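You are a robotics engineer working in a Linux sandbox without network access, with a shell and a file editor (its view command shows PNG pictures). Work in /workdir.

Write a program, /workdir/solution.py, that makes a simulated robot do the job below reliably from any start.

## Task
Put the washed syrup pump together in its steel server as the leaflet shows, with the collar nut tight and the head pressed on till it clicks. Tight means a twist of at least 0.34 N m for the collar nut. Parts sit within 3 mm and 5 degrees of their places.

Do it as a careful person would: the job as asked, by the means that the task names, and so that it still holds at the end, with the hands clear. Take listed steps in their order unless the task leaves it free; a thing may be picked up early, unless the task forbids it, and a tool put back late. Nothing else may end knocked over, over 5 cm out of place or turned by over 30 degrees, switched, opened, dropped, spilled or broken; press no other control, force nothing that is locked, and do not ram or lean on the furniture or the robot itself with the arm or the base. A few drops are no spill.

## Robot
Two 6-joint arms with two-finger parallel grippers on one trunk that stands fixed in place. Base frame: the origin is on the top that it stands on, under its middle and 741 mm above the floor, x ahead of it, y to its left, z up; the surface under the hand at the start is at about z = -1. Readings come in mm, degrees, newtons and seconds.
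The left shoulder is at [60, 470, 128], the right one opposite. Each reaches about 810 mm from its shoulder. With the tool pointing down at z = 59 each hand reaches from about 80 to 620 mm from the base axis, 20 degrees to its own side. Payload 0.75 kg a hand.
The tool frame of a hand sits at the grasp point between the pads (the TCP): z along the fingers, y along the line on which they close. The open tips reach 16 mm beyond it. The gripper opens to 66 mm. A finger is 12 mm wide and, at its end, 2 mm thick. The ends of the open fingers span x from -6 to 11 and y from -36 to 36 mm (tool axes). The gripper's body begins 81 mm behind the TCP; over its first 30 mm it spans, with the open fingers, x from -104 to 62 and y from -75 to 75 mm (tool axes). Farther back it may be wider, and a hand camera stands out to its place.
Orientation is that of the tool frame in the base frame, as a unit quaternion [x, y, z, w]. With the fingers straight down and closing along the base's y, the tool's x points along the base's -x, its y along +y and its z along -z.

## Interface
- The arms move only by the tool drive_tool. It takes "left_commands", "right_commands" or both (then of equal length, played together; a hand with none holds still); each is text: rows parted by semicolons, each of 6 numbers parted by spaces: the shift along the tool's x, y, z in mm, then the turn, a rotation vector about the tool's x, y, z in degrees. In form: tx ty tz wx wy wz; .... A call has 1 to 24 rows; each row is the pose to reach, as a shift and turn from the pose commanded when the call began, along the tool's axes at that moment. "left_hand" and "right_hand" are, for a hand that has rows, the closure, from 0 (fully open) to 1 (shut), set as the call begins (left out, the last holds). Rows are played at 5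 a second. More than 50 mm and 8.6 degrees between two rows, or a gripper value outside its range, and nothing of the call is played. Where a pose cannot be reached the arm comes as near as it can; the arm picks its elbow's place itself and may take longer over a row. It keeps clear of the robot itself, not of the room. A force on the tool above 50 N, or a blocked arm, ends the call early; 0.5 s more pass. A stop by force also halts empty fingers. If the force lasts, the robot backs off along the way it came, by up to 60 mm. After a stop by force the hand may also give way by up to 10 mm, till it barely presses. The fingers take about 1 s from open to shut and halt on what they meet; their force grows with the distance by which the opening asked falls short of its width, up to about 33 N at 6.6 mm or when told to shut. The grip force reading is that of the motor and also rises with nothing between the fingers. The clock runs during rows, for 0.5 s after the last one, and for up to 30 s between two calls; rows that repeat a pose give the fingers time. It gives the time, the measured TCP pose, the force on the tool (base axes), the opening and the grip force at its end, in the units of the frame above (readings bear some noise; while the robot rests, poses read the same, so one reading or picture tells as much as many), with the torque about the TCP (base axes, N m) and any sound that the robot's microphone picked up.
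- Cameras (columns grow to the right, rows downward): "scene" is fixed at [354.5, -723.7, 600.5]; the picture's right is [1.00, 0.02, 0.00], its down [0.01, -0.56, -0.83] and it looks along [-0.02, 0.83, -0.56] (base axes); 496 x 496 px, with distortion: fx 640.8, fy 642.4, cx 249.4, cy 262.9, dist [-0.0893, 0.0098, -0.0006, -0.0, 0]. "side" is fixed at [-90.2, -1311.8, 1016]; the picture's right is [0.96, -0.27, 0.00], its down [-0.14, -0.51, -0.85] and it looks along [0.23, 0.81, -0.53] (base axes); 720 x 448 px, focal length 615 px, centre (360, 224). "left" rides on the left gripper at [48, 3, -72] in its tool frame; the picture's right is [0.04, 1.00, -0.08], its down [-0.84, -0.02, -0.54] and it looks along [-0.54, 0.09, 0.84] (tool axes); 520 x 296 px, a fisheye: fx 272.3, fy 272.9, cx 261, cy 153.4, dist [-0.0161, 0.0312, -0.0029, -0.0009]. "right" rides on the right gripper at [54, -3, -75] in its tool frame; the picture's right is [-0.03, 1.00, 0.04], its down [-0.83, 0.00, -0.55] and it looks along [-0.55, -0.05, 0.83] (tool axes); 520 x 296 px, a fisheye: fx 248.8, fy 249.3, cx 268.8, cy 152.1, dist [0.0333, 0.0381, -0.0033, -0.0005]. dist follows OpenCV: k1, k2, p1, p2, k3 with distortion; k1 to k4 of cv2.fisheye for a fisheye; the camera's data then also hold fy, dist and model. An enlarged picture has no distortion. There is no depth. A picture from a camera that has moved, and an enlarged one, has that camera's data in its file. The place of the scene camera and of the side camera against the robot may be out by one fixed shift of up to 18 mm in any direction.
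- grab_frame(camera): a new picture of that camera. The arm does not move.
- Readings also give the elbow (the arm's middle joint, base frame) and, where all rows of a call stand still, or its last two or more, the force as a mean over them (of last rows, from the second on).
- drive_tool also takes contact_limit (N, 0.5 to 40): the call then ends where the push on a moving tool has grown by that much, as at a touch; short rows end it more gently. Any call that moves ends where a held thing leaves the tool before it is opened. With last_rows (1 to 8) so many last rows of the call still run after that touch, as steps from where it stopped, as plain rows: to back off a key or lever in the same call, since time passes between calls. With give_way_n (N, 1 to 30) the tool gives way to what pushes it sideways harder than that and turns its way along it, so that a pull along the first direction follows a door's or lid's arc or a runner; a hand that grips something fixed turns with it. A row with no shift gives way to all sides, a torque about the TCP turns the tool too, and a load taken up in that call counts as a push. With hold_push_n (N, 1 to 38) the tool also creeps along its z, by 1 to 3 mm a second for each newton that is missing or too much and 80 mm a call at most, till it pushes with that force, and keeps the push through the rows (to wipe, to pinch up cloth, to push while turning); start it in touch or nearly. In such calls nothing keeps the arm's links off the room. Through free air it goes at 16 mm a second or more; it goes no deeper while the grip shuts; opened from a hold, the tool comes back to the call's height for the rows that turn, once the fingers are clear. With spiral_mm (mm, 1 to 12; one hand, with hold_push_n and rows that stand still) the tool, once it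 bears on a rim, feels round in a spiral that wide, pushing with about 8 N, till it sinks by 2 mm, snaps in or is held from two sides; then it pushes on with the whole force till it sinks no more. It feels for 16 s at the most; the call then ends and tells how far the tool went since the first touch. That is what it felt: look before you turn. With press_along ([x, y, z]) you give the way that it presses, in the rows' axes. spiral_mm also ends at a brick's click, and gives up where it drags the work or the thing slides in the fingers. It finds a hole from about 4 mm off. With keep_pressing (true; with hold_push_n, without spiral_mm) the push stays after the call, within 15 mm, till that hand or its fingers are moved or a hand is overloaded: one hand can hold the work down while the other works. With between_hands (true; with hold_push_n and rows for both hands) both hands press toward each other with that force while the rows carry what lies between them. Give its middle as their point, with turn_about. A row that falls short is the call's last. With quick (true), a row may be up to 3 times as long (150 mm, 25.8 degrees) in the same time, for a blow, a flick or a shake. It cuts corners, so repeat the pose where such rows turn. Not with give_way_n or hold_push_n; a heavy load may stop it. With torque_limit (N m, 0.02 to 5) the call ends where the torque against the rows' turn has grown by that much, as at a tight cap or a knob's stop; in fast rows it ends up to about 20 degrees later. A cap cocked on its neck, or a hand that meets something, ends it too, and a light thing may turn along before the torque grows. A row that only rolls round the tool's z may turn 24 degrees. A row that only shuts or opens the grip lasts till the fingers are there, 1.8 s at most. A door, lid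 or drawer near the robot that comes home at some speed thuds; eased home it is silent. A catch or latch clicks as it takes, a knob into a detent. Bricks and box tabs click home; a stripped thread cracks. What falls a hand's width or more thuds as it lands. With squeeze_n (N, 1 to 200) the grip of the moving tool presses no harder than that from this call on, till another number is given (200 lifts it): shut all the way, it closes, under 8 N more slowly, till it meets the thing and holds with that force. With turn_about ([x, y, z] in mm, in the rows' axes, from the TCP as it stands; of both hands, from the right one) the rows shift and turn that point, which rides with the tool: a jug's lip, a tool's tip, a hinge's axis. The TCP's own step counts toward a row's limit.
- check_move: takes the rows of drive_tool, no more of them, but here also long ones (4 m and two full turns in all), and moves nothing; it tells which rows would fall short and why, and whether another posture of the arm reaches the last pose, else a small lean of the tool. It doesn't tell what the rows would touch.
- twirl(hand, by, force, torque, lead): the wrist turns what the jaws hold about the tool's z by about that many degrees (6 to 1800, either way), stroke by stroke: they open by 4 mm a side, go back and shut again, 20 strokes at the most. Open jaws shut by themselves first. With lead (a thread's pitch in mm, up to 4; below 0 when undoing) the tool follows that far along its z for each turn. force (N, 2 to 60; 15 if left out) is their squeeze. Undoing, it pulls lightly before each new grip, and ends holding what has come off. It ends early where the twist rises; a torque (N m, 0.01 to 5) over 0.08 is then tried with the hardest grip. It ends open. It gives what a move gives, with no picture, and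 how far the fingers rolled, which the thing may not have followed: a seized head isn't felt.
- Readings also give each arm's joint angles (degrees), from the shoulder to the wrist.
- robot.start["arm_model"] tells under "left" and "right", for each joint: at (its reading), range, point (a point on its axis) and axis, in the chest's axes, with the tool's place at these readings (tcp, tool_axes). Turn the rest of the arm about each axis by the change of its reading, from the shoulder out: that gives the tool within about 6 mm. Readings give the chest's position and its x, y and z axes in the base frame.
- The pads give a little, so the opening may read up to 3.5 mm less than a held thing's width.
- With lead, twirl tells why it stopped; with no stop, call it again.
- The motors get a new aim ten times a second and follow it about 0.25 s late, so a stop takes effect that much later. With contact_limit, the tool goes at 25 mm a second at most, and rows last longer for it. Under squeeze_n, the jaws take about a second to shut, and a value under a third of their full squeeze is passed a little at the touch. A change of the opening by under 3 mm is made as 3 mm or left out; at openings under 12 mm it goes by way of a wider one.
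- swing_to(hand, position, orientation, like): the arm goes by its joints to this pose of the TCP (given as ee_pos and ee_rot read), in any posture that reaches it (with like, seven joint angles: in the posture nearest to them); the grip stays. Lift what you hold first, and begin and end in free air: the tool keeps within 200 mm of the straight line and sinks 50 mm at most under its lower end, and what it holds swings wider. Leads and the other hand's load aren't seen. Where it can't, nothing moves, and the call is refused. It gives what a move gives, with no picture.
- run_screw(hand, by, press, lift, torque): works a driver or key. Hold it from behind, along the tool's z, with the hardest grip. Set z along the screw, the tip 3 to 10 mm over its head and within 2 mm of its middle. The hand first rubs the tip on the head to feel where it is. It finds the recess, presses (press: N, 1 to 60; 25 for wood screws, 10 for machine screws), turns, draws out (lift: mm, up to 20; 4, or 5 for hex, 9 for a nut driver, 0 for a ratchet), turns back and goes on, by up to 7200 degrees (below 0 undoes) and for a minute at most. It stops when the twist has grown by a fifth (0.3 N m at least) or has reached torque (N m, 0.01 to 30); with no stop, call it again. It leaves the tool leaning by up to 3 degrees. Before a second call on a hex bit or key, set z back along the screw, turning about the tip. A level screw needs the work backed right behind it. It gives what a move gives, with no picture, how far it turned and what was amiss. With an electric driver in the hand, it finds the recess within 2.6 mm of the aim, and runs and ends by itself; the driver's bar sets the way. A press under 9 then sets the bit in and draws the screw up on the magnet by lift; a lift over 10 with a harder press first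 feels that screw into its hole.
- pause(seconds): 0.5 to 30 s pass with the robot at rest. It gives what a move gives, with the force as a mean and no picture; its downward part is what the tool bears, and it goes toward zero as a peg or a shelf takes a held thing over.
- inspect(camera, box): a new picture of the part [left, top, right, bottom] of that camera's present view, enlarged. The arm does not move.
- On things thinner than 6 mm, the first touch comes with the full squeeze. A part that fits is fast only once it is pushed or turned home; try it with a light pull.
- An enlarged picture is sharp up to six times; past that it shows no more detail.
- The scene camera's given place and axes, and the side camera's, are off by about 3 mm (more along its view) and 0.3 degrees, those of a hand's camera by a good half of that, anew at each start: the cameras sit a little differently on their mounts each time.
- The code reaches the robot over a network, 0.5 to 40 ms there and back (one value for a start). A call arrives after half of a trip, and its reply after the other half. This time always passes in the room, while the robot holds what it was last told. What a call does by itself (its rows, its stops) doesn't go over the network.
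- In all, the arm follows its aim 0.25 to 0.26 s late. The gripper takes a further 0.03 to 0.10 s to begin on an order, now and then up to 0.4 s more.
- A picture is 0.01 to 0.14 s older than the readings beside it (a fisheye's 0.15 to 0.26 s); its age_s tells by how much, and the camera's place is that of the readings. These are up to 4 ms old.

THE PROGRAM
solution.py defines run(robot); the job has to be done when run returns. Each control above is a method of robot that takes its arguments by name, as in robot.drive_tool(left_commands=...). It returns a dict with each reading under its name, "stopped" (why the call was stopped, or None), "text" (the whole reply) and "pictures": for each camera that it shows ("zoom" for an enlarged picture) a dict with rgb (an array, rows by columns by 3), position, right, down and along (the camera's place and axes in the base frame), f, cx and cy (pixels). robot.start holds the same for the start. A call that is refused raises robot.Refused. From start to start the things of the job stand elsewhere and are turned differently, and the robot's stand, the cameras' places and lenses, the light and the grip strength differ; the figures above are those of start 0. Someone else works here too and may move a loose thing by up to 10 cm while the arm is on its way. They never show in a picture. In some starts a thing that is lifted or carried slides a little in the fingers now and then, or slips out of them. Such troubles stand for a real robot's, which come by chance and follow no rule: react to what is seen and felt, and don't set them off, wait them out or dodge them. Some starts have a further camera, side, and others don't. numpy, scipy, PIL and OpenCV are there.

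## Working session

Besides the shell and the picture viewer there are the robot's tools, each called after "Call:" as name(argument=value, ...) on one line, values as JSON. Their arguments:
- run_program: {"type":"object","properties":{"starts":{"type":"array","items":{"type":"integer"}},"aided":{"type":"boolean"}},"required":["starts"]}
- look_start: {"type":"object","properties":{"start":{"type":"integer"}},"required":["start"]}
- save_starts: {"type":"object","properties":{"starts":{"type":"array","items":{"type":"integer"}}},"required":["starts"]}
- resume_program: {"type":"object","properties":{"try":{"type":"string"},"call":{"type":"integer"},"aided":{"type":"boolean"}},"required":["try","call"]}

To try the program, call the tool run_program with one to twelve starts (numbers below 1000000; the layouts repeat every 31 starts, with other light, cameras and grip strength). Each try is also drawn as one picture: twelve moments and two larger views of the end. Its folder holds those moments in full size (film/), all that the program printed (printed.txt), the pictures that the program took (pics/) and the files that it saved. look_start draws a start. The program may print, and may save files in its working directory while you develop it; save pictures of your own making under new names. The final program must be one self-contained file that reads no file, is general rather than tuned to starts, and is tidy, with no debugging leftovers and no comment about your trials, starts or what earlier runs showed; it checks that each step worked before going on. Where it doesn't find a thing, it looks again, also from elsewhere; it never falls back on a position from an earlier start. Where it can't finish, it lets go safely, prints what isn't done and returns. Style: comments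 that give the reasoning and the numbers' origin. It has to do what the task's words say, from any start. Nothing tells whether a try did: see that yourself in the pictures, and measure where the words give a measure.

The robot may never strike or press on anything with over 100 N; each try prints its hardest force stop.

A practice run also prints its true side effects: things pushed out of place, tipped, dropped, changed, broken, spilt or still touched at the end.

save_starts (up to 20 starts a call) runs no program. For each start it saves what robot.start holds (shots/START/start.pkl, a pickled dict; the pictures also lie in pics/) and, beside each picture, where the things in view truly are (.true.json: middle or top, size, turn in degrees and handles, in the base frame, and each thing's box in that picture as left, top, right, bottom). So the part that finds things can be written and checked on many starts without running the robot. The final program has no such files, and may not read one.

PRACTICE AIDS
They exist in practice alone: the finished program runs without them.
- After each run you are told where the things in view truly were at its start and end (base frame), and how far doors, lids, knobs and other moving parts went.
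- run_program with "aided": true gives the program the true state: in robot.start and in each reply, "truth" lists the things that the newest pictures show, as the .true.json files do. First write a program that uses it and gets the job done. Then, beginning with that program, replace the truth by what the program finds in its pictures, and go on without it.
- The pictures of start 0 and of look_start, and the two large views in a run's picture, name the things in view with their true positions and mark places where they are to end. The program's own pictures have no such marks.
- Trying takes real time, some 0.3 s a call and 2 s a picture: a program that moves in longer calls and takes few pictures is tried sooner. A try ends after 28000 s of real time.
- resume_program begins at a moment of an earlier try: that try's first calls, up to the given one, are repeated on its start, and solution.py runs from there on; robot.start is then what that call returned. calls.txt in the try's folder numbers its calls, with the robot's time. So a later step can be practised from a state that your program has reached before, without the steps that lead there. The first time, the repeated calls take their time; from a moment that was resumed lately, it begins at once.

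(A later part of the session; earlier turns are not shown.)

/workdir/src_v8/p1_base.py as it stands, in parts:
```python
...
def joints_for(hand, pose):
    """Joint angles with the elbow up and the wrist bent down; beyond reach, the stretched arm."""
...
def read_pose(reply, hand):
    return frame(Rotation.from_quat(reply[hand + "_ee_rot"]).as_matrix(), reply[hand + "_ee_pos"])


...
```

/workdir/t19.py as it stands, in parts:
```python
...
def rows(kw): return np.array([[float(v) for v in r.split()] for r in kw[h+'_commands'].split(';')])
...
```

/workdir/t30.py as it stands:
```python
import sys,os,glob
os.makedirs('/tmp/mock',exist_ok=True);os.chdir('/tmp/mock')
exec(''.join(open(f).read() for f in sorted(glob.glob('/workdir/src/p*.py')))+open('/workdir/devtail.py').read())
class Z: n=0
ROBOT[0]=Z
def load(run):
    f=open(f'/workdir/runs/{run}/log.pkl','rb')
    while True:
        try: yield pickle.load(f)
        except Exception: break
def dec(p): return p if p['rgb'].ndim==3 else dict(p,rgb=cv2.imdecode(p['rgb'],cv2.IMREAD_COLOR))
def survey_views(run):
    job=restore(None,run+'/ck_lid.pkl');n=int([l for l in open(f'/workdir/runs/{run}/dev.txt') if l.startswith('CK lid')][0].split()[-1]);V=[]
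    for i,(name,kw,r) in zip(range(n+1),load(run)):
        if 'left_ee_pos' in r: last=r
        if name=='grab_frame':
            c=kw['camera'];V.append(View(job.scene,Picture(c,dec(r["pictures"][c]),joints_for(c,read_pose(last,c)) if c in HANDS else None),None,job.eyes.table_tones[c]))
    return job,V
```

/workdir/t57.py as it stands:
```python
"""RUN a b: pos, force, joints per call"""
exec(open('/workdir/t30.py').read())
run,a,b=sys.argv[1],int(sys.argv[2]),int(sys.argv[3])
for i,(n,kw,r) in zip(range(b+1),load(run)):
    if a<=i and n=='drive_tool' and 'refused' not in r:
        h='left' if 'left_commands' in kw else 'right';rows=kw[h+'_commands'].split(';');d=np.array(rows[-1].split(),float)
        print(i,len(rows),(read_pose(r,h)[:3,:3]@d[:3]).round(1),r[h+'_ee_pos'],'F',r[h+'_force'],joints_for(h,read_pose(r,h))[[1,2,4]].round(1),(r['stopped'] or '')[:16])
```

```bash
cd /workdir && grep -n -v '^  #' runs/047_start230/dev.txt | cut -c1-220 | sed -n 1,140p; python3 t57.py 047_start230 876 925 | cut -c1-200
```

```text
14:CK lid call 51
15:#51 server_shift [ 0. 60.  0.] cpu265
19:#85 press firm True miss [ 0.9  -0.02  9.92 -0.24 -0.27 -0.09] F [2.1, -1.7, 5.6] 
21:#93 overview  
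22:#93 drag_server  cpu269
23:#93 direct lid ('left', -3, 26, 0) 
27:#109 take lid left open 41.4 lean/twist [25.9 18.1] mid [3.39 0.07 8.43] 
28:#109 fetch lid  cpu279
33:#119 check_mouth lid off [-0.96  0.4   6.46] tilt 0.2 lean 26.0 mid [3.38 0.12 8.56] 
35:#128 check_mouth lid off [-0.02  1.26  0.67] tilt 0.1 lean 25.9 mid [3.41 0.11 8.56] 
37:#137 check_mouth lid off [-1.03  0.3   4.23] tilt 0.2 lean 26.0 mid [3.43 0.11 8.57] 
39:#146 check_mouth lid off [ 1.22 -0.63  2.89] tilt 0.8 lean 26.0 mid [3.44 0.11 8.56] 
40:#156 press firm False miss [-0.44 -0.89 -1.03 -0.61 -0.04  0.03] F [1.1, -0.6, 1.3] 
42:#157 check_mouth lid off [-0.05 -0.92 -4.95] tilt 0.4 lean 26.1 mid [3.99 0.01 7.38] 
43:#157 enter lid  
44:#161 press firm True miss [-0.05 -1.83  5.48 -0.48 -0.94 -0.39] F [0.5, 0.8, 10.2] 
45:#165 seat lid  
48:#167 measure lid True z 91.0 off [-0.46 -0.23] tilt 1.0 yaw -0.8 
49:#167 check_seat lid z 90.7 off [0. 0.] tilt 0.0 yaw 0.0 seated True TRUE [([438.0, 41.0, 96.0], -125.0, 0, [81.0, 111.0])] 
50:CK cylinder call 167
51:#167 direct cylinder ('left', -84, 20, 0) 
55:#185 take cylinder left open 40.3 lean/twist [21.  84.1] mid [3.65 0.14 9.61] 
56:#185 fetch cylinder  
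60:#191 check_mouth cylinder off [-39.59  45.33  19.96] tilt 0.0 lean 20.9 mid [3.52 0.15 9.82] 
62:#195 check_mouth cylinder off [-0.61 -0.75  5.15] tilt 0.3 lean 21.0 mid [3.57 0.16 9.73] 
64:#204 check_mouth cylinder off [ 0.55 -0.16  0.89] tilt 0.2 lean 21.0 mid [3.6  0.16 9.68] 
66:#213 check_mouth cylinder off [-1.21 -0.2   0.3 ] tilt 0.4 lean 21.0 mid [3.57 0.16 9.73] 
68:#222 check_mouth cylinder off [0.53 0.32 2.27] tilt 1.2 lean 21.0 mid [3.59 0.17 9.69] 
69:#233 press firm False miss [ 1.08 -1.06 -0.13 -0.19 -0.33  0.01] F [-1.9, 3.2, -1.1] 
71:#234 check_mouth cylinder off [ 0.24  0.43 -5.02] tilt 0.1 lean 21.3 mid [3.56 0.18 9.73] 
72:#234 enter cylinder  
73:#267 press firm True miss [ 0.39 -0.38  1.12 -0.19 -0.15  0.14] F [-1.7, 3.0, 10.5] 
74:#271 seat cylinder  
77:#273 measure cylinder True z -62.0 off [-0.33  0.2 ] tilt 0.4 yaw -18.8 
78:#273 check_seat cylinder z -62.2 off [0. 0.] tilt 0.0 yaw -0.0 seated True TRUE [([440.0, 40.0, 70.0], -124.0, 0, [21.0, 119.0])] 
79:CK inletball call 273
80:#273 direct inlet ball ('left', -73, 10, 0) 
84:#287 take inlet ball left open 11.2 lean/twist [ 9.9 73.7] mid [ 5.1   0.12 12.11] 
85:#287 fetch inlet ball  cpu13
89:#293 check_mouth inlet ball off [ 8.5  21.02 18.11] tilt 0.1 lean 9.9 mid [ 5.02  0.13 12.3 ] 
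91:#296 check_mouth inlet ball off [-0.43  0.89  3.23] tilt 0.1 lean 9.9 mid [ 5.01  0.14 12.25] 
93:#297 check_mouth inlet ball off [-0.43  0.9   3.22] tilt 0.1 lean 9.9 mid [ 5.02  0.14 12.24] 
94:#297 enter inlet ball  
95:#303 press firm False miss [ 1.31  0.57 -0.46 -0.07 -0.17  0.23] F [4.6, -4.1, 2.4] 
96:#304 heard thud stopped 
97:#306 seat inlet ball  
99:#310 measure inlet ball True z 5.9 off [-0.58  0.2 ] tilt 0.0 yaw -29.9 
100:#310 check_seat inlet ball z 5.9 off [-0.58  0.2 ] tilt 0.0 yaw -29.9 seated True TRUE [([323.0, -10.0, -1.0], -49.0, 0, [-7.0, 5.0]), ([440.0, 40.0, 32.0], -149.0, 136, [23.0, 42.0])] 
101:CK spring call 310
102:#310 direct spring ('left', -25, 15, 0) 
106:#324 take spring left open 24.1 lean/twist [ 14.7 119.5] mid [ 4.7  -0.01  7.24] 
107:#324 fetch spring  
111:#330 check_mouth spring off [-16.35 -44.75  20.77] tilt 0.3 lean 14.5 mid [ 4.8  -0.03  7.13] 
113:#334 check_mouth spring off [-0.14  0.5   4.39] tilt 0.2 lean 14.5 mid [ 4.8  -0.03  7.12] 
115:#335 check_mouth spring off [-0.11  0.49  4.36] tilt 0.2 lean 14.4 mid [ 4.8  -0.03  7.12] 
116:#338 press firm False miss [ 0.61 -1.12  0.18 -0.23 -0.17 -0.19] F [6.1, -7.7, 3.6] 
118:#339 check_mouth spring off [ 0.67 -0.   -4.97] tilt 0.3 lean 14.4 mid [ 4.84 -0.04  7.05] 
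119:#339 enter spring  
120:#354 press firm True miss [ 0.53 -0.26  5.93 -0.62 -0.55  0.08] F [2.2, -3.5, 13.2] 
121:#357 seat spring  
123:#361 measure spring True z 12.3 off [-1.84 -0.58] tilt 1.6 yaw -24.8 
124:#361 check_seat spring z 12.3 off [-1.84 -0.58] tilt 1.6 yaw -24.8 seated True TRUE [([440.0, 38.0, 54.0], 156.0, 0, [33.0, 75.0])] 
125:CK plunger call 361
126:#361 direct plunger ('left', -64, 20, 0) 
130:#380 take plunger left open 16.2 lean/twist [19.6 64.3] mid [4.84 0.17 5.45] 
131:#380 fetch plunger  cpu11
135:#386 check_mouth plunger off [-41.16 -46.74  19.03] tilt 0.3 lean 19.7 mid [4.74 0.2  5.61] 
137:#390 check_mouth plunger off [-0.28 -0.84  4.3 ] tilt 0.2 lean 19.7 mid [4.74 0.21 5.59] 
139:#399 check_mouth plunger off [-0.99 -0.05  2.7 ] tilt 1.1 lean 19.8 mid [4.74 0.21 5.6 ] 
141:#408 check_mouth plunger off [0.6  0.08 1.14] tilt 1.1 lean 19.8 mid [4.73 0.22 5.62] 
143:#417 check_mouth plunger off [0.07 0.27 3.71] tilt 1.5 lean 19.7 mid [4.72 0.22 5.63] 
144:#432 press firm True miss [ 0.29 -0.89  1.97 -0.54 -0.53 -0.27] F [1.1, -2.2, 10.2] 
146:#433 check_mouth plunger off [ 1.18 -0.08 -3.37] tilt 0.6 lean 19.9 mid [4.69 0.22 5.64] 
147:#433 enter plunger  
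148:#447 press firm False miss [ 0.91 -0.99  0.38  0.04 -0.12  0.12] F [3.2, -3.8, 18.0] 
149:#454 press firm True miss [ 0.99 -1.24  3.39 -0.19 -0.4   0.09] F [2.4, -3.4, 29.9] 
151:#459 seat plunger  
154:#461 measure plunger True z 54.1 off [-0.12 -0.41] tilt 1.7 yaw -39.5 
155:#461 check_seat plunger z 54.4 off [0. 0.] tilt 0.0 yaw 0.0 seated True TRUE [([441.0, 38.0, 125.0], -26.0, 1, [75.0, 176.0])] 
156:CK nut call 461
157:#461 direct nut ('right', -49, 32, 0) 
161:#477 take nut right open 51.8 lean/twist [32.7 49.3] mid [2.72 0.12 8.14] 
162:#477 fetch nut  
166:#483 check_mouth nut off [-13.42 -41.08  39.33] tilt 0.3 lean 32.6 mid [2.66 0.   8.26] 
168:#485 check_mouth nut off [ 1.31  0.38 28.45] tilt 0.3 lean 32.6 mid [ 2.66 -0.01  8.27] 
170:#487 check_mouth nut off [0.32 0.18 0.44] tilt 0.4 lean 32.6 mid [ 2.65 -0.02  8.27] 
172:#495 check_mouth nut off [-0.15  0.2   2.58] tilt 0.3 lean 32.6 mid [ 2.63 -0.03  8.3 ] 
173:#496 press firm False miss [0.25 0.08 0.08 0.39 0.12 0.21] F [1.7, 2.7, 2.0] 
175:#497 check_mouth nut off [ 0.21 -0.19 -5.36] tilt 0.4 lean 32.6 mid [ 2.62 -0.03  8.31] 
176:#497 enter nut  
177:#510 press firm False miss [ 0.42  0.13 -0.12  0.33  0.07 -0.12] F [0.8, 1.2, 2.1] 
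178:#511 stroke right [32. 98.  8.] 
180:#518 regrip_nut z 25.6 off [-0.27 -0.14] tilt 0.3 yaw -42.4 server 55.2 open 52.6 
182:#534 regrip_nut z 25.4 off [-0.61  0.08] tilt 0.3 yaw -42.4 server 55.2 open 52.9 
184:#543 regrip_nut z 24.9 off [-0.42  0.03] tilt 0.4 yaw -42.4 server 55.2 open 52.9 
186:#552 regrip_nut z 24.7 off [-0.42 -0.06] tilt 0.3 yaw -42.4 server 55.2 open 52.9 
188:#562 regrip_nut z 23.9 off [-0.1  0.1] tilt 0.3 yaw -42.4 server 55.2 open 52.6 
190:#571 regrip_nut z 23.3 off [ 0.24 -0.19] tilt 0.5 yaw -42.4 server 55.2 open 52.6 
192:#582 regrip_nut z 23.0 off [0.27 0.11] tilt 0.4 yaw -42.4 server 55.2 open 52.6 
194:#590 regrip_nut z 22.5 off [0.01 0.04] tilt 0.5 yaw -42.4 server 55.2 open 52.6 
196:#599 regrip_nut z 21.9 off [-0.14  0.15] tilt 0.4 yaw -42.4 server 55.2 open 52.6 
198:#611 regrip_nut z 21.3 off [-0.23 -0.05] tilt 0.5 yaw -42.4 server 55.2 open 52.6 
200:#625 regrip_nut z 21.1 off [-0.34 -0.03] tilt 0.5 yaw -42.4 server 55.2 open 52.9 
202:#637 regrip_nut z 20.6 off [ 0.13 -0.15] tilt 0.5 yaw -42.4 server 55.2 open 52.6 
204:#648 regrip_nut z 20.1 off [ 0.13 -0.14] tilt 0.3 yaw -42.4 server 55.2 open 52.9 
206:#658 regrip_nut z 19.7 off [0.15 0.46] tilt 0.4 yaw -42.4 server 55.2 open 52.6 
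207:#659 heard None stopped stopped in row 3 (right hand): the torque grew by the amount asked; the commanded pose is now the measured one
209:#669 regrip_nut z 19.7 off [0.18 0.15] tilt 0.3 yaw -42.4 server 55.2 open 52.6 
210:#683 press firm True miss [ 0.48  0.91  4.05  0.62 -0.33  0.04] F [0.3, -0.4, 11.2] 
211:#709 twist_home M [0.01, -0.07, 0.0] 
213:#722 regrip_nut z 19.6 off [ 0.44 -0.4 ] tilt 0.4 yaw -42.4 server 55.2 open 52.4 
215:#738 regrip_nut z 19.6 off [-0.08 -0.2 ] tilt 0.4 yaw -42.4 server 55.2 open 52.6 
216:#739 heard None stopped stopped in row 3 (right hand): the torque grew by the amount asked; the commanded pose is now the measured one
218:#745 regrip_nut z 19.5 off [ 0.09 -0.02] tilt 0.4 yaw -42.4 server 55.2 open 52.4 
219:#768 press firm True miss [-0.17 -0.28  4.04 -0.03 -0.17  0.54] F [-3.5, -3.3, 10.4] 
220:#794 twist_home M [-0.24, -0.07, 0.09] 
222:#807 regrip_nut z 19.6 off [ 0.09 -0.16] tilt 0.4 yaw -42.4 server 55.2 open 52.1 
223:#808 heard None stopped stopped in row 3 (right hand): the torque grew by the amount asked; the commanded pose is now the measured one
225:#818 regrip_nut z 19.6 off [-0.19  0.18] tilt 0.3 yaw -42.4 server 55.2 open 51.2 
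226:#835 press firm True miss [ 0.14  0.3   4.11  0.47 -0.2  -0.27] F [-3.6, -4.6, 10.1] 
227:#861 twist_home M [-0.02, -0.19, -0.09] 
229:#874 regrip_nut z 19.6 off [ 0.54 -0.25] tilt 0.4 yaw -42.4 server 55.2 open 51.5 
231:#886 heard None stopped stopped in row 22 (right hand): the arm was blocked; the commanded pose is now the measured one
232:#886 regrip_nut raised Bump('stopped in row 22 (right hand): the arm was blocked; the commanded pose is now the measured one')
233:#886 seat raised Bump('stopped in row 22 (right hand): the arm was blocked; the commanded pose is now the measured one')
234:TROUBLE None stopped in row 22 (right hand): the arm was blocked; the commanded pose is now the measured one
238:#895 find server True 
239:#895 direct nut ('left', -47, 15, 0) 
240:#900 heard None stopped stopped in row 19 (right hand): the arm was blocked; the commanded pose is now the measured one
241:#900 take raised Bump('stopped in row 19 (right hand): the arm was blocked; the commanded pose is now the measured one')
242:#900 fetch raised Bump('stopped in row 19 (right hand): the arm was blocked; the commanded pose is now the measured one')
243:TROUBLE None stopped in row 19 (right hand): the arm was blocked; the commanded pose is now the measured one
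245:#907 find server True 
246:#907 direct nut ('left', -41, 0, 0) 
247:#910 heard None stopped stopped in row 11 (right hand): the arm was blocked (forearm on something outside); the commanded pose is now 
248:#910 take raised Bump('stopped in row 11 (right hand): the arm was blocked (forearm on something outside); the commanded pose is now the 
249:#910 fetch raised Bump('stopped in row 11 (right hand): the arm was blocked (forearm on something outside); the commanded pose is now the 
250:TROUBLE None stopped in row 11 (right hand): the arm was blocked (forearm on something outside); the commanded pose is now the measured one
252:#917 find server True 
253:#917 direct nut ('left', -41, 0, 0) 
876 2 [ 4.2  7.5 -8.7] [447.9, 60.9, 129.0] F [1.1, 1.6, 9.2] [57.7 18.4 80.1] 
877 5 [0. 0. 0.] [447.7, 60.9, 128.7] F [3.1, 2.5, 2.4] [57.7 18.4 80.2] 
878 4 [-0.1  1.5 12.6] [449.8, 60.5, 128.4] F [-0.1, 0.2, 0.0] [58.  17.9 80.2] 
880 22 [ -85.4 -118.5  -54.6] [448.5, 62.2, 129.4] F [11.9, 14.1, 5.3] [57.4 19.  79.3] 
881 22 [24.5 31.3  9.6] [450.4, 64.7, 124.9] F [1.8, 2.3, -1.3] [59.2 16.4 79.8] 
882 24 [-34.5 -42.8  -9.2] [450.4, 64.7, 125.3] F [1.0, 2.9, -0.9] [59.4 15.9 80.1] 
883 8 [-47.3 -62.3 -16.3] [443.1, 57.4, 128.3] F [12.0, 14.5, 5.4] [57.  19.5 81.2] 
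884 23 [ 89.6 107.3  31.4] [446.3, 61.5, 126.4] F [-2.5, -3.1, -3.5] [59.7 14.7 82.4] 
885 24 [-44.5 -55.9 -10.9] [446.3, 61.5, 128.0] F [-2.7, -2.8, -3.2] [58.6 16.6 81.3] 
886 22 [-215.8 -283.3  -72.6] [439.4, 53.3, 136.4] F [2.7, 4.5, 1.7] [56.7 18.2 83.7] stopped in row 2
887 2 [0. 0. 0.] [439.4, 53.3, 136.4] F [3.1, 4.3, 1.3] [56.7 18.2 83.7] 
888 4 [0. 0. 0.] [439.4, 53.3, 136.4] F [2.7, 4.4, 1.8] [56.7 18.2 83.7] 
889 5 [0. 0. 0.] [439.4, 53.3, 136.4] F [3.7, 4.6, 1.4] [56.7 18.2 83.7] 
890 10 [-16.6 -26.5  60.1] [435.6, 47.2, 146.5] F [4.4, 6.0, 0.9] [55.3 18.7 85.5] 
896 11 [-38.  -56.5 114. ] [439.0, 52.2, 143.9] F [-3.1, -3.6, -4.1] [56.6 17.1 84.6] 
897 24 [  65.7 -338.6   38.2] [441.6, 55.1, 132.2] F [-1.2, -2.0, -3.0] [60.  12.4 86.1] 
898 11 [-134.2 -238.    29.3] [530.0, -139.3, 113.0] F [4.3, 2.5, 3.1] [ 56.   21.1 102.9] 
899 24 [-116.4  253.7    3.8] [421.3, 66.6, 43.9] F [-1.1, -1.6, 4.3] [66.2 15.7 83.3] 
900 19 [ -81.8 -267.6   48.3] [454.3, -27.9, 54.5] F [3.3, 5.0, 1.0] [63.  18.7 98.1] stopped in row 1
901 2 [0. 0. 0.] [454.3, -27.9, 54.5] F [3.5, 4.4, 1.8] [62.7 19.2 97.7] 
902 4 [0. 0. 0.] [454.3, -27.9, 54.5] F [3.4, 4.5, 1.2] [62.7 19.2 97.7] 
903 5 [0. 0. 0.] [454.3, -27.9, 54.5] F [3.5, 3.9, 2.6] [62.7 19.2 97.7] 
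904 8 [-10.1 -15.2  61. ] [446.7, -36.6, 65.8] F [7.8, 8.9, -0.7] [ 62.3  18.  102.1] 
908 15 [-56.6 -63.9 172.6] [449.5, -32.6, 63.3] F [-4.3, -4.2, -3.7] [ 63.1  16.8 101.4] 
909 24 [  54.3 -238.3   54.6] [453.0, -29.7, 73.7] F [3.6, 3.7, 1.6] [61.5 17.9 99.7] 
910 11 [-175.9 -202.3   69.6] [525.8, -225.8, 67.1] F [0.5, -0.1, -0.1] [ 61.3  21.9 115.6] stopped in row 1
911 2 [0. 0. 0.] [525.8, -225.8, 67.1] F [-0.6, 0.0, -0.3] [ 61.3  21.9 115.6] 
912 4 [0. 0. 0.] [525.8, -225.8, 67.1] F [0.1, -0.2, 1.6] [ 61.3  21.9 115.6] 
913 5 [0. 0. 0.] [525.8, -225.8, 67.1] F [-0.6, -0.6, -0.7] [ 61.3  21.9 115.6] 
914 8 [-18.5  -8.7  58.5] [525.8, -225.8, 67.1] F [-0.1, 0.0, 0.0] [ 61.3  21.9 115.6] 
918 14 [-51.2 -29.4 190.1] [535.7, -219.9, 41.4] F [3.4, 1.4, 1.3] [ 66.1  16.9 114.2] 
919 24 [   1.5 -103.6   46.3] [536.3, -219.7, 12.6] F [1.3, -1.0, 7.8] [ 70.4  14.2 114. ] 
920 10 [-220.8 -141.5   58.8] [392.2, -436.8, 75.0] F [5.8, 2.0, -0.6] [ 11.2 108.5  75.2] 
921 14 [-13.6  -3.2 -13.6] [401.5, -416.2, 21.5] F [1.8, 3.3, 0.5] [ 21.9 105.1  73.3] stopped in row 4
922 2 [0. 0. 0.] [401.5, -415.6, 21.2] F [1.1, 0.7, 0.4] [ 21.9 105.3  73.1] 
923 4 [0. 0. 0.] [401.5, -415.6, 21.2] F [2.0, -0.4, -0.4] [ 21.9 105.3  73.1] 
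924 5 [0. 0. 0.] [401.5, -415.6, 21.2] F [0.7, -0.1, 0.5] [ 21.9 105.3  73.1] 
925 4 [-3.   1.3  7.3] [398.6, -414.4, 21.2] F [4.6, 1.8, -1.7] [ 21.6 105.6  73.1] 
```

View /workdir/runs/047_start230/film.png

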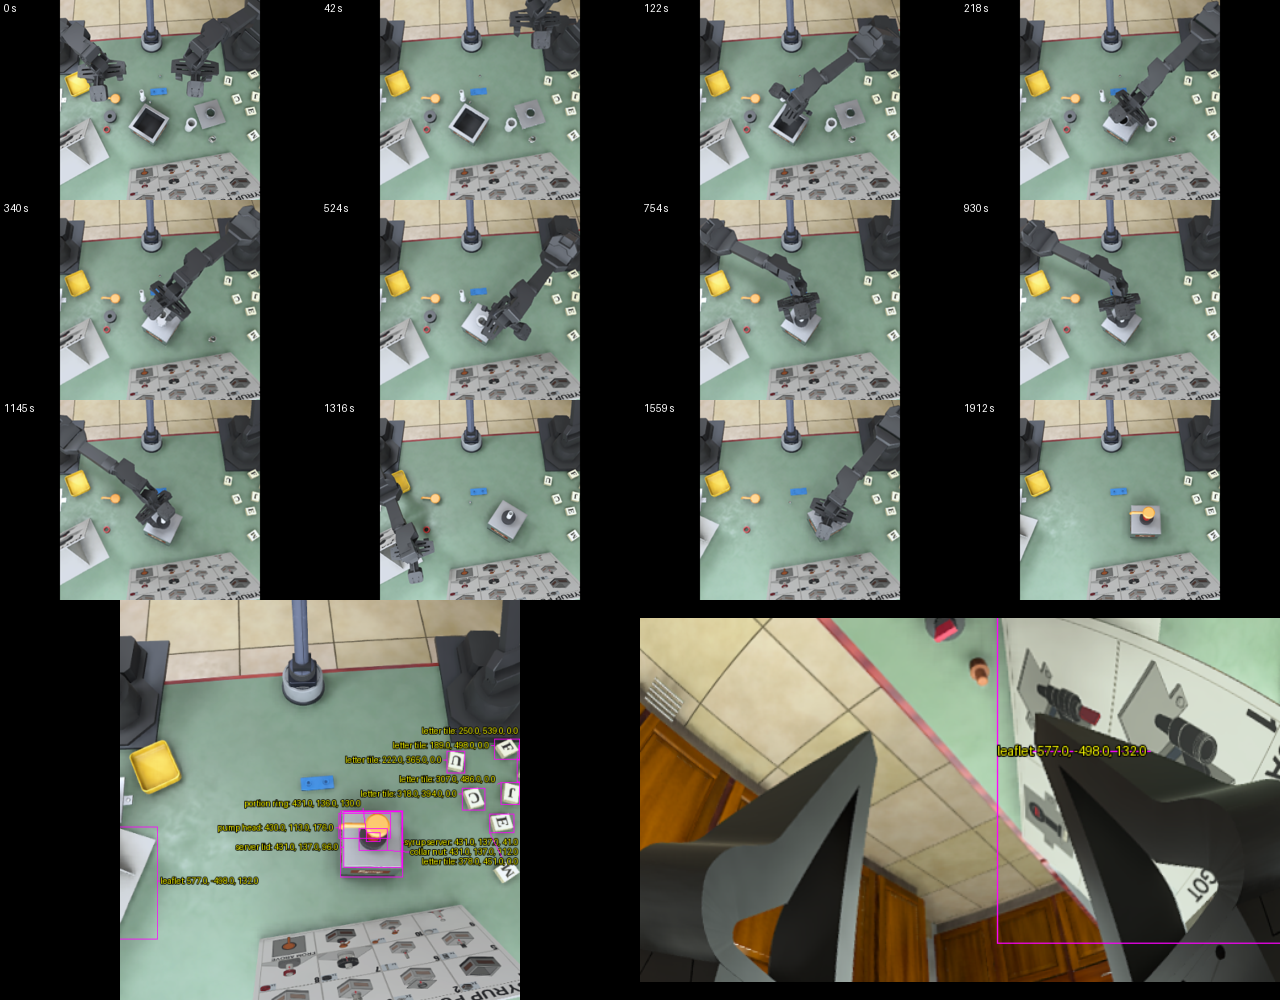

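View /workdir/runs/047_start230/relief.png

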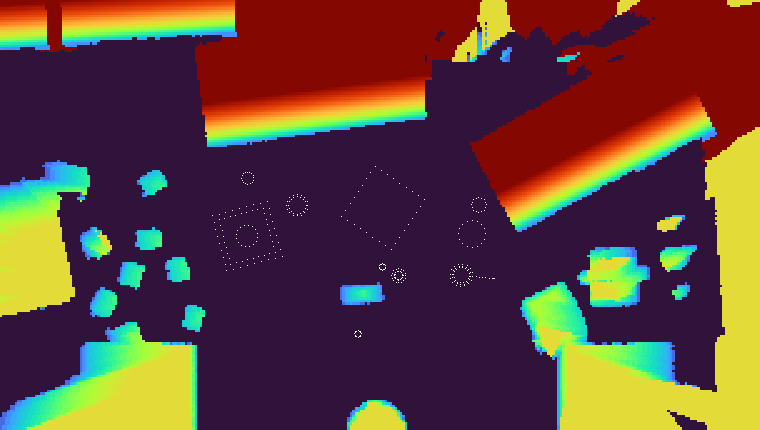

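```bash
cd /workdir && cat t57.py; cat devtail.py | head -120
```

```text
"""RUN a b: pos, force, joints per call"""
exec(open('/workdir/t30.py').read())
run,a,b=sys.argv[1],int(sys.argv[2]),int(sys.argv[3])
for i,(n,kw,r) in zip(range(b+1),load(run)):
    if a<=i and n=='drive_tool' and 'refused' not in r:
        h='left' if 'left_commands' in kw else 'right';rows=kw[h+'_commands'].split(';');d=np.array(rows[-1].split(),float)
        print(i,len(rows),(read_pose(r,h)[:3,:3]@d[:3]).round(1),r[h+'_ee_pos'],'F',r[h+'_force'],joints_for(h,read_pose(r,h))[[1,2,4]].round(1),(r['stopped'] or '')[:16])
# ---- dev only ----
import pickle, sys, time, os
sys.path.insert(0, '/workdir')
np.set_printoptions(precision=2, suppress=True, linewidth=200)
def dlog(*a):
    with open('dev.txt','a') as f: print(*a,file=f)
class Logged:
    def __init__(s, robot):
        s.robot, s.start, s.Refused, s.n = robot, robot.start, robot.Refused, 0
        s.f = open('log.pkl', 'wb'); s.last = robot.start; s.put('start', {}, robot.start)
    def put(s, name, kw, r):
        r = dict(r)
        if r.get('pictures'):
            r['pictures'] = {k: dict(p, rgb=cv2.imencode('.png', np.asarray(p['rgb']))[1]) for k, p in r['pictures'].items()}
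        pickle.dump((name, kw, r), s.f); s.f.flush()
    def __getattr__(s, name):
        def call(**kw):
            s.n += 1
            try: r = getattr(s.robot, name)(**kw)
            except s.Refused as e:
                s.put(name, kw, {'refused': str(e)}); raise
            s.put(name, kw, r); s.last = r
            if r.get('heard') or r.get('stopped'): dlog(f'#{s.n} heard',r.get('heard'),'stopped',(r.get('stopped') or '')[:110])
            return r
        return call
NAME={'syrup server':'server','server lid':'lid','pump cylinder':'cylinder','pump spring':'spring','pump plunger':'plunger','collar nut':'nut','portion ring':'ring','pump head':'head'}
def tr(robot,name):
    k={v:k for k,v in NAME.items()}.get(name,'valve ball')
    return [(t['centre'],t['yaw'],t['tilt'],t['foot_top_z']) for t in robot.last.get('truth',[]) if t['name']==k]
def terr(robot,name,pose):
    return min([norm((np.array(c)+(rot_z(y)@[0,24,0] if name=='head' else 0)-pose[:3,3])[:2]) for c,y,_,_ in tr(robot,name)],default=999)
def overlay(scene,picture,r,n):
    im=picture.rgb.copy()
    for k in r:
        o,P,N,c=scene.samples(picture,k,scene.state if r[k] or r[k].state is None else r[k].state)
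        if not len(P): continue
        u=picture.project(P);d,f=picture.nearest_edge(u,N,2.0)
        for a,ok in zip(u,f&(abs(d)<1.3)): cv2.circle(im,tuple(int(v) for v in np.round(a*8)),7,((0,255,0) if r[k] else (255,255,0)) if ok else (255,0,255),-1,cv2.LINE_AA,3)
    cv2.imwrite(f'v{n:04d}.jpg',im[...,::-1],[1,92])
LAST={}
_see=Scene.see
def see(self,picture,name,**k):
    f=_see(self,picture,name,**k);LAST.update(fit=f,picture=picture);return f
Scene.see=see
_see_all=Eyes.see_all
def see_all(self,picture,named=()):
    r=_see_all(self,picture,named);n=self.robot.n
    dlog(f'  #{n}',picture.camera[0],' '.join(f"{k[:3]}:{100*f.share:.0f}/{f.samples}/{f.surprise:.1f}{'' if f else '!'}" for k,f in r.items() if f.samples or k in named))
    overlay(self.scene,picture,r,n);return r
Eyes.see_all=see_all
_confirm=Eyes.confirm
def confirm(self,view,name,pose,anew):
    LAST.clear();e=terr(self.robot,name,pose@frame(position=shape_of(name).height/2*UP));r=_confirm(self,view,name,pose,anew);f=LAST.get('fit',Fit())
    sc=[a for a,p in view.cache if p is pose]
    dlog(f'  #{self.robot.n} confirm',view.picture.camera,name.replace(' ','_'),int(anew),'lying'*int(tilt_of(pose)>45),f'score {sc[0]:.2f} err {e:.0f} share {f.share:.2f} n {f.samples} sur {f.surprise:.1f}',r)
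    if LAST and r: overlay(self.scene,LAST['picture'],{name:f},self.robot.n)
    return r
Eyes.confirm=confirm
_sightings=View.best_poses
def sightings(self,name,*a):
    self.cache=_sightings(self,name,*a);return self.cache
View.best_poses=sightings
class _P(pickle.Pickler):
    def persistent_id(s,o):
        if isinstance(o,Logged): return 'robot'
        if isinstance(o,type) and globals().get(o.__name__) is o and o.__module__==Job.__module__: return o.__name__
def save(job,tag):
    """checkpoint for resume_program"""
    import gzip
    with gzip.open(f'ck_{tag}.pkl','wb',1) as f: _P(f).dump(job)
    dlog('CK',tag,'call',ROBOT[0].n)
def restore(robot,path):
    import glob,gzip
    R=robot and Logged(robot)
    class U(pickle.Unpickler):
        def persistent_load(s,k): return R if k=='robot' else globals()[k]
    job=U(gzip.open(glob.glob('/workdir/runs/'+path)[0])).load()
    if R:
        for a in job.arms.values(): a.reply=robot.start
    return job
def relief_picture(job,path='relief.png'):
    r=job.plan.clutter;im=cv2.applyColorMap(np.uint8(np.sqrt(r.heights/300)*255),cv2.COLORMAP_TURBO);im=cv2.resize(im,None,fx=2.5,fy=2.5,interpolation=0)
    for n in job.scene.parent:
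        for p in (job.eyes.skin(n)-r.grid[0,0]+2.5)/2: im[int(p[0]),int(p[1])]=255
    cv2.imwrite(path,im[::-1,::-1])
def _trace(cls,name,show=lambda s,a,r:''):
    f=getattr(cls,name)
    def g(self,*a,**k):
        t=time.process_time()
        try: r=f(self,*a,**k)
        except Trouble as e: dlog(f'#{ROBOT[0].n}',name,'raised',repr(e)[:120]);raise
        dlog(f'#{ROBOT[0].n}',name,*[x for x in a if isinstance(x,str)],show(self,a,r),f'cpu{time.process_time()-t:.0f}' if time.process_time()-t>8 else '');return r
    setattr(cls,name,g)
ROBOT=[None]
_li=Logged.__init__
def li(s,robot): _li(s,robot);ROBOT[0]=s
Logged.__init__=li
def _rel(job,n):
    p=inverse(job.scene.pose('server'))@job.scene.pose(n)
    return f"z {job.scene.relative(n)[2,3]:.1f} off {p[:2,3]} tilt {tilt_of(p):.1f} yaw {wrap(heading(p[:,0]),90):.1f}"
def _off(job,n):
    d=job.scene.points(n,SEATS[n].lip*UP)-job.plan.entry_place(n,SEATS[n].lip)
    return rot_z(job.arm.yaw).T@d
_trace(Planner,'server_shift',lambda s,a,r:r)
def _way(r): return r and (r[0],round(yaw_of(r[1])),round(180-tilt_of(r[1])),round(r[2][2]))
for _n in('direct','relay'): _trace(Planner,_n,lambda s,a,r:_way(r))
_trace(Planner,'stroke',lambda s,a,r:np.round(r))
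_trace(Planner,'stand_for',lambda s,a,r:None if r is None else (r[:3,3].round(),round(yaw_of(r)),round(tilt_of(r))))
_trace(Arm,'press',lambda s,a,r:f"firm {r} miss {s.miss(a[0],(0,0,0))} F {s.reply[s.hand+'_force']}")
_trace(Job,'take',lambda s,a,r:f"open {s.arm.opening} lean/twist {np.round(s.lean_and_twist(a[0]),1)} mid {apply(s.scene.relative(a[0]),grasp_of(a[0]).height*s.scene.scale*UP)}")
_trace(Job,'check_mouth',lambda s,a,r:f"off {_off(s,a[1])} tilt {tilt_of(s.scene.pose(a[1])):.1f} lean {s.lean_and_twist(a[1])[0]:.1f} mid {apply(s.scene.relative(a[1]),grasp_of(a[1]).height*s.scene.scale*UP)}")
_trace(Job,'regrip_nut',lambda s,a,r:_rel(s,'nut')+f" server {heading(s.scene.pose('server')[:,0]):.1f} open {s.arm.opening}")
_trace(Job,'check_seat',lambda s,a,r:_rel(s,a[0])+f" seated {s.seated(a[0])} TRUE {tr(ROBOT[0],a[0])}")
_trace(Job,'twist_home',lambda s,a,r:f"M {s.arm.reply[s.arm.hand+'_moment']}")
for _n in('make_room','drag_server','set_down','find','enter','press_on_top','fetch','seat','overview'): _trace(Job,_n,lambda s,a,r:'' if r is None else r)
_trace(Job,'measure',lambda s,a,r:f'{r} '+_rel(s,a[0]))
_recover=Job.recover
def recover(self,trouble):
    name=self.scene.held_by(self.arm.hand)
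    print(f'#{ROBOT[0].n}',name,'TROUBLE',str(trouble)[:90]);dlog('TROUBLE',name,trouble);_recover(self,trouble)
```

```bash
cd /workdir && cat > t66.py <<'E'
"""RUN a b: all joints per call"""
exec(open('/workdir/t30.py').read())
run,a,b=sys.argv[1],int(sys.argv[2]),int(sys.argv[3])
for i,(n,kw,r) in zip(range(b+1),load(run)):
    if a<=i and n=='drive_tool' and 'refused' not in r:
        h='left' if 'left_commands' in kw else 'right';rows=kw[h+'_commands'].split(';');d=np.array(rows[-1].split(),float)
        print(i,len(rows),d.round(1),r[h+'_ee_pos'],'F',r[h+'_force'],'M',r[h+'_moment'],'op',r[h+'_opening'],joints_for(h,read_pose(r,h)).round(1),r.get(h+'_joint angles'),(r['stopped'] or '')[:16])
    elif a<=i: print(i,n)
E
python3 t66.py 047_start230 835 890 | cut -c1-260
```

```text
835 2 [ 0.4 -0.1  0.9 -0.1  0.2 -0.1] [439.2, 48.2, 118.4] F [-3.6, -4.6, 10.1] M [0.3, 0.47, -0.05] op 51.2 [ 51.   41.9  52.   10.6  57.1 -24.3] [51.0, 42.1, 0.0, 51.8, 10.7, 57.2, -24.5] 
836 3 [ 0.4  0.   0.6  0.8 -0.   1.3] [439.3, 48.4, 118.4] F [-0.4, -1.6, 14.9] M [0.29, 0.8, 0.3] op 51.2 [ 51.2  42.   51.9  10.1  57.1 -23.4] [51.2, 42.1, 0.0, 51.8, 10.1, 57.1, -23.4] 
837 3 [-0.3  0.  -0.4  0.8 -0.   1.3] [439.5, 49.6, 118.7] F [1.7, 1.6, 13.6] M [0.27, 0.82, 0.32] op 51.2 [ 51.6  41.9  52.1   8.7  56.5 -20.9] [51.6, 42.0, 0.0, 51.9, 8.6, 56.6, -20.9] 
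838 3 [ 0.2  0.   0.3  0.8 -0.   1.3] [439.5, 50.2, 118.8] F [3.6, 1.7, 14.5] M [0.3, 0.56, 0.34] op 51.2 [ 51.8  41.8  52.2   8.1  56.2 -19.6] [51.8, 41.9, 0.0, 52.1, 8.1, 56.1, -19.7] 
839 3 [ 0.5  0.   0.7  0.8 -0.   1.3] [439.3, 50.3, 119.1] F [6.0, 6.6, 14.8] M [-0.15, 0.91, 0.29] op 51.2 [ 52.2  41.2  53.3   6.7  54.9 -16.9] [52.2, 41.4, 0.0, 53.2, 6.7, 55.0, -17.1] 
840 3 [ 0.8  0.   1.3  0.8 -0.   1.3] [439.5, 50.9, 119.2] F [3.7, 4.0, 17.0] M [0.21, 0.7, 0.28] op 51.2 [ 52.5  41.1  53.7   5.8  54.2 -15.3] [52.5, 41.2, 0.0, 53.5, 5.8, 54.3, -15.2] 
841 3 [ 0.9  0.   1.5  0.8 -0.   1.3] [439.6, 51.4, 119.4] F [3.8, 4.5, 16.9] M [0.31, 0.77, 0.35] op 51.2 [ 52.8  41.   54.    4.6  53.7 -13.1] [52.8, 41.2, 0.0, 53.6, 4.6, 54.0, -13.1] 
842 3 [ 1.3  0.   2.1  0.8 -0.   1.3] [439.8, 51.8, 119.8] F [3.6, 5.6, 18.5] M [0.09, 0.59, 0.17] op 51.2 [ 53.1  40.7  54.6   3.5  52.9 -11.1] [53.1, 40.8, 0.0, 54.3, 3.5, 53.1, -11.0] 
843 3 [ 1.3  0.   2.1  0.8 -0.   1.3] [439.8, 51.9, 120.1] F [5.1, 6.5, 18.7] M [0.23, 0.82, 0.33] op 51.2 [53.4 40.2 55.5  2.1 51.8 -8.5] [53.5, 40.3, 0.0, 55.4, 2.1, 51.9, -8.4] 
844 3 [ 1.3  0.   2.1  0.8 -0.   1.3] [440.0, 52.2, 120.3] F [4.3, 4.6, 20.5] M [0.11, 0.87, 0.36] op 51.2 [53.7 40.  55.9  1.  51.2 -6.3] [53.8, 40.1, 0.0, 55.9, 0.9, 51.1, -6.4] 
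845 3 [ 1.1  0.   1.8  0.8 -0.   1.3] [440.0, 52.4, 120.4] F [1.6, 1.9, 20.8] M [0.06, 0.54, 0.23] op 51.2 [53.9 39.9 56.2  0.1 50.8 -5. ] [53.9, 40.0, 0.0, 56.1, 0.1, 50.7, -5.0] 
846 3 [ 1.1  0.   1.7  0.8 -0.   1.3] [440.1, 52.7, 120.7] F [2.2, 3.0, 20.3] M [0.3, 0.69, 0.33] op 51.2 [54.3 39.8 56.4 -1.3 50.4 -2.4] [54.3, 40.0, 0.0, 56.1, -1.4, 50.6, -2.4] 
847 3 [ 1.2  0.   1.8  0.8 -0.   1.3] [440.3, 53.4, 120.7] F [4.0, 4.6, 22.9] M [0.2, 0.83, 0.4] op 51.2 [54.7 39.7 56.7 -2.9 49.8  0.3] [54.7, 39.8, 0.0, 56.6, -3.0, 49.9, 0.3] 
848 3 [ 0.8  0.   1.3  0.8 -0.   1.3] [440.5, 53.7, 120.8] F [3.2, 4.2, 22.5] M [0.28, 0.55, 0.44] op 51.2 [55.  39.6 57.  -4.1 49.4  2.3] [54.9, 39.7, 0.0, 57.0, -4.0, 49.3, 2.1] 
849 3 [ 0.9  0.   1.4  0.8 -0.   1.3] [440.6, 53.6, 121.1] F [2.4, 4.2, 23.7] M [0.33, 0.4, 0.41] op 51.2 [55.2 39.5 57.4 -5.4 49.   4.6] [55.2, 39.7, 0.0, 57.0, -5.4, 49.3, 4.5] 
850 3 [ 0.7  0.   1.1  0.8 -0.   1.3] [441.0, 53.6, 121.7] F [3.1, 4.8, 24.4] M [0.3, 0.43, 0.39] op 51.2 [55.5 39.6 57.1 -6.8 49.3  6.9] [55.5, 39.7, 0.0, 57.0, -6.8, 49.3, 6.8] 
851 3 [ 0.6  0.   1.   0.8 -0.   1.3] [441.2, 53.7, 121.9] F [2.3, 4.1, 22.8] M [0.35, 0.43, 0.45] op 51.2 [55.9 39.5 57.2 -8.3 49.1  9.4] [55.9, 39.6, 0.0, 57.2, -8.3, 49.1, 9.5] 
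852 3 [ 0.8  0.   1.3  0.8 -0.   1.3] [441.4, 54.0, 122.1] F [1.8, 3.1, 21.6] M [0.22, -0.03, 0.2] op 51.2 [56.1 39.5 57.4 -9.2 48.9 11. ] [56.1, 39.6, 0.0, 57.3, -9.2, 48.9, 11.0] 
853 3 [ 1.   0.   1.6  0.8 -0.   1.3] [440.9, 53.5, 122.1] F [-2.9, -4.5, 19.5] M [0.51, 0.25, 0.42] op 51.2 [ 56.5  39.5  57.3 -10.9  49.3  14. ] [56.5, 39.7, 0.0, 57.2, -10.9, 49.3, 13.8] 
854 3 [ 1.3  0.   2.   0.8 -0.   1.3] [441.3, 54.0, 122.2] F [1.9, 2.2, 26.1] M [0.16, 0.35, 0.4] op 51.2 [ 56.7  39.5  57.7 -12.   48.7  15.9] [56.7, 39.6, 0.0, 57.4, -12.0, 48.9, 15.7] 
855 3 [ 0.4  0.   0.6  0.8 -0.   1.3] [441.4, 53.8, 122.5] F [-3.9, -5.5, 19.9] M [0.55, -0.17, 0.35] op 51.2 [ 57.   39.5  57.5 -13.2  49.   17.9] [57.0, 39.7, 0.0, 57.3, -13.1, 49.1, 17.7] 
856 3 [ 1.2  0.   1.9  0.8 -0.   1.3] [441.9, 53.7, 122.9] F [-1.9, -0.6, 23.1] M [0.28, 0.11, 0.47] op 51.2 [ 57.2  39.6  57.4 -14.4  49.1  20. ] [57.2, 39.7, 0.0, 57.3, -14.5, 49.2, 20.1] 
857 3 [ 0.8  0.   1.2  0.8 -0.   1.3] [442.1, 53.8, 123.1] F [-1.7, -3.1, 22.5] M [0.31, 0.08, 0.44] op 51.2 [ 57.5  39.6  57.6 -15.6  49.   22.1] [57.5, 39.8, 0.0, 57.2, -15.6, 49.3, 22.0] 
858 3 [ 0.9  0.   1.4  0.8 -0.   1.3] [442.3, 53.7, 123.4] F [-6.0, -9.0, 21.0] M [0.79, -0.24, 0.46] op 51.0 [ 57.9  40.   56.9 -17.3  49.9  25.1] [57.9, 40.1, 0.0, 56.6, -17.3, 50.1, 25.0] 
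859 3 [ 1.1  0.   1.7  0.8 -0.   1.3] [442.5, 53.8, 123.3] F [-2.2, -1.8, 23.9] M [0.18, 0.02, 0.47] op 51.0 [ 58.   40.   56.8 -18.   50.   26.4] [58.1, 40.2, 0.0, 56.6, -18.0, 50.2, 26.3] 
860 3 [ 0.7  0.   1.1  0.8 -0.   1.3] [442.4, 53.4, 123.6] F [-5.7, -9.7, 23.4] M [0.61, -0.17, 0.46] op 51.0 [ 58.4  40.3  56.4 -19.5  50.8  29. ] [58.4, 40.4, 0.0, 56.2, -19.4, 50.9, 28.9] 
861 3 [-48.2  -1.1 -61.2  -2.4  -7.5   0.4] [442.6, 53.4, 123.4] F [-0.9, -0.6, 3.1] M [-0.02, -0.19, -0.09] op 51.0 [ 58.4  40.3  56.4 -19.5  50.8  29. ] [58.4, 40.4, 0.0, 56.3, -19.4, 50.8, 28.9] 
862 2 [-0.  -0.1  0.3  0.  -0.  -0. ] [442.6, 53.4, 123.4] F [0.0, -0.9, 3.4] M [-0.13, -0.09, -0.08] op 51.0 [ 58.4  40.3  56.4 -19.5  50.8  29. ] [58.4, 40.4, 0.0, 56.3, -19.4, 50.8, 28.8] 
863 5 [0. 0. 0. 0. 0. 0.] [442.5, 53.4, 123.2] F [-0.4, -0.9, -1.6] M [0.01, -0.03, 0.01] op 66.1 [ 58.4  40.3  56.3 -19.2  50.8  28.8] [58.3, 40.4, 0.0, 56.3, -19.2, 50.8, 28.7] 
864 12 [ 17.1  -0.3  14.  -35.6   3.8 -48.7] [439.7, 50.0, 114.5] F [-8.3, -9.5, -2.0] M [0.06, -0.12, -0.07] op 66.1 [ 46.8  50.9  36.4  24.5  72.3 -53.1] [46.8, 50.9, 0.0, 36.5, 24.7, 72.2, -53.3] 
865 inspect
866 4 [ 5.  -4.2 -2.5 -0.9  3.9 -0.7] [443.4, 44.9, 114.0] F [-8.0, -8.2, -2.3] M [0.11, -0.04, -0.01] op 66.1 [ 46.8  55.4  26.7  21.9  79.9 -51.7] [46.8, 55.7, 0.0, 26.1, 21.8, 80.2, -51.6] 
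867 4 [-1.4  0.6  3.2 -1.  -0.2 -0.3] [444.6, 46.8, 111.4] F [-6.1, -7.5, -1.6] M [0.06, -0.11, 0.02] op 66.1 [ 46.7  58.6  21.   22.2  82.9 -51.2] [46.7, 58.7, 0.0, 20.9, 22.1, 82.9, -51.2] 
868 4 [-1.8  0.3 -0.6 -0.1 -0.4  0.1] [443.3, 48.5, 112.4] F [-5.4, -5.1, -0.8] M [0.05, -0.1, -0.04] op 66.1 [ 46.7  59.3  19.5  22.7  83.6 -50.9] [46.7, 59.6, 0.0, 19.0, 22.7, 83.9, -50.9] 
869 4 [-0.5 -2.7 -0.9  0.7  0.  -0. ] [445.7, 49.4, 114.5] F [-2.5, -2.8, 0.0] M [0.12, -0.01, -0.02] op 66.1 [ 46.7  62.   13.8  22.4  86.  -49.7] [46.7, 61.7, 0.0, 14.5, 22.3, 85.7, -49.8] 
870 4 [ 6.7  8.  -0.3 -2.3  1.9 -0.3] [440.3, 43.3, 102.4] F [5.8, 7.3, 3.2] M [-0.05, -0.14, 0.14] op 66.1 [ 46.6  61.   17.6  22.5  86.4 -51.2] [46.7, 61.2, 0.0, 17.2, 22.3, 86.6, -51.2] 
871 4 [-8.5 -4.6 -4.3  1.5 -1.9 -0.5] [443.7, 47.2, 119.5] F [-3.1, -1.6, 0.4] M [0.05, -0.09, -0.05] op 66.1 [ 46.7  61.6  13.4  22.4  87.2 -50.4] [46.7, 61.0, 0.0, 14.7, 22.3, 86.5, -50.6] 
872 4 [-0.3 -2.2  2.8  0.4 -0.4  0.5] [445.3, 49.2, 116.9] F [-2.7, -3.2, 0.4] M [0.07, -0.1, -0.06] op 66.1 [ 46.7  61.1  15.1  22.5  85.5 -50.3] [46.7, 61.5, 0.0, 14.4, 22.4, 85.8, -50.3] 
873 4 [-4.6 -0.1 -8.2  0.6 -0.5 -0.3] [445.2, 49.9, 125.2] F [-0.3, -0.8, 0.9] M [0.09, -0.08, -0.05] op 66.1 [ 46.6  60.5  14.9  22.7  85.5 -50.4] [46.6, 61.9, 0.0, 12.2, 22.7, 86.8, -49.9] 
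874 5 [0. 0. 0. 0. 0. 0.] [444.6, 50.1, 125.3] F [-1.8, -1.1, 0.3] M [0.07, -0.1, -0.01] op 51.5 [ 46.6  61.2  13.5  22.8  86.2 -50.1] [46.7, 61.9, 0.0, 12.1, 22.8, 86.9, -49.9] 
875 14 [ -9.6   1.8 -11.4  17.2  -2.4  24.6] [447.8, 60.7, 128.9] F [11.1, 14.0, 11.9] M [-0.01, -0.2, 0.36] op 51.5 [ 51.3  57.3  19.1   8.5  79.8 -21.1] [51.3, 65.1, 0.0, 3.6, 8.4, 87.6, -20.0] 
876 2 [-3.9 -1.7 11.5 -3.5  7.2 -2. ] [447.9, 60.9, 129.0] F [1.1, 1.6, 9.2] M [-0.21, -0.4, 0.02] op 51.5 [ 51.3  57.7  18.4   8.5  80.1 -21. ] [51.3, 64.6, 0.0, 4.5, 8.4, 87.1, -20.1] 
877 5 [0. 0. 0. 0. 0. 0.] [447.7, 60.9, 128.7] F [3.1, 2.5, 2.4] M [-0.04, -0.05, 0.03] op 66.1 [ 51.3  57.7  18.4   8.6  80.2 -20.7] [51.3, 64.6, 0.0, 4.6, 8.4, 87.1, -19.7] 
878 4 [ -6.6   0.6 -10.9   1.4  -1.3   1.8] [449.8, 60.5, 128.4] F [-0.1, 0.2, 0.0] M [-0.08, 0.1, -0.01] op 66.1 [ 51.3  58.   17.9   7.9  80.2 -18.6] [51.3, 64.6, 0.0, 4.6, 7.8, 86.8, -17.7] 
879 inspect
880 22 [150.1  40.6 -11.4   3.2  -3.4  -3.7] [448.5, 62.2, 129.4] F [11.9, 14.1, 5.3] M [0.14, -0.1, -0.04] op 66.1 [ 51.4  57.4  19.    8.2  79.3 -18.7] [51.4, 65.1, 0.0, 3.6, 8.1, 87.0, -17.6] 
881 22 [-38.1 -12.6   7.8  -0.5  -0.5   0.6] [450.4, 64.7, 124.9] F [1.8, 2.3, -1.3] M [0.04, -0.04, -0.07] op 66.1 [ 51.4  59.2  16.4   8.3  79.8 -18.7] [51.4, 64.3, 0.0, 6.2, 8.2, 84.9, -17.9] 
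882 24 [ 50.7  18.2 -14.3   0.2   0.4  -1. ] [450.4, 64.7, 125.3] F [1.0, 2.9, -0.9] M [0.07, -0.11, -0.04] op 66.1 [ 51.4  59.4  15.9   8.3  80.1 -18.7] [51.4, 64.3, 0.0, 6.1, 8.2, 85.0, -17.9] 
883 8 [ 74.9  23.8 -14.8   1.5   0.3  -1.2] [443.1, 57.4, 128.3] F [12.0, 14.5, 5.4] M [0.1, -0.03, 0.04] op 66.1 [ 51.6  57.   19.5   8.1  81.2 -18.6] [51.6, 64.9, 0.0, 3.6, 8.0, 89.2, -17.5] 
884 23 [-132.5  -47.9   25.7   -1.3   -1.7    2.6] [446.3, 61.5, 126.4] F [-2.5, -3.1, -3.5] M [-0.12, -0.01, -0.04] op 66.1 [ 51.6  59.7  14.7   8.1  82.4 -18. ] [51.6, 63.5, 0.0, 7.1, 7.9, 86.2, -17.5] 
885 24 [ 66.   22.9 -18.4  -0.5   2.3  -1.5] [446.3, 61.5, 128.0] F [-2.7, -2.8, -3.2] M [-0.14, 0.03, 0.02] op 66.1 [ 51.6  58.6  16.6   8.   81.3 -18.1] [51.6, 63.3, 0.0, 7.2, 7.9, 86.0, -17.5] 
886 22 [341.2 108.2 -63.    6.1   2.1  -6.1] [439.4, 53.3, 136.4] F [2.7, 4.5, 1.7] M [0.05, -0.03, -0.03] op 66.1 [ 51.7  56.7  18.2   7.7  83.7 -18.1] [51.7, 63.6, 0.0, 4.4, 7.8, 90.6, -17.2] stopped in row 2
887 2 [0. 0. 0. 0. 0. 0.] [439.4, 53.3, 136.4] F [3.1, 4.3, 1.3] M [0.1, -0.07, -0.01] op 66.1 [ 51.7  56.7  18.2   7.7  83.7 -18.1] [51.7, 63.6, 0.0, 4.4, 7.8, 90.6, -17.2] 
888 4 [0. 0. 0. 0. 0. 0.] [439.4, 53.3, 136.4] F [2.7, 4.4, 1.8] M [0.09, -0.02, -0.02] op 66.1 [ 51.7  56.7  18.2   7.7  83.7 -18.1] [51.7, 63.6, 0.0, 4.4, 7.8, 90.6, -17.2] 
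889 5 [0. 0. 0. 0. 0. 0.] [439.4, 53.3, 136.4] F [3.7, 4.6, 1.4] M [0.11, -0.07, -0.01] op 66.1 [ 51.7  56.7  18.2   7.7  83.7 -18.1] [51.7, 63.6, 0.0, 4.4, 7.8, 90.6, -17.2] 
890 10 [  5.9   8.  -67.    0.   -0.4  -0. ] [435.6, 47.2, 146.5] F [4.4, 6.0, 0.9] M [0.07, -0.11, -0.05] op 66.1 [ 51.5  55.3  18.7   7.9  85.5 -18.2] [51.6, 62.7, 0.0, 3.9, 7.9, 92.9, -17.1] 
```

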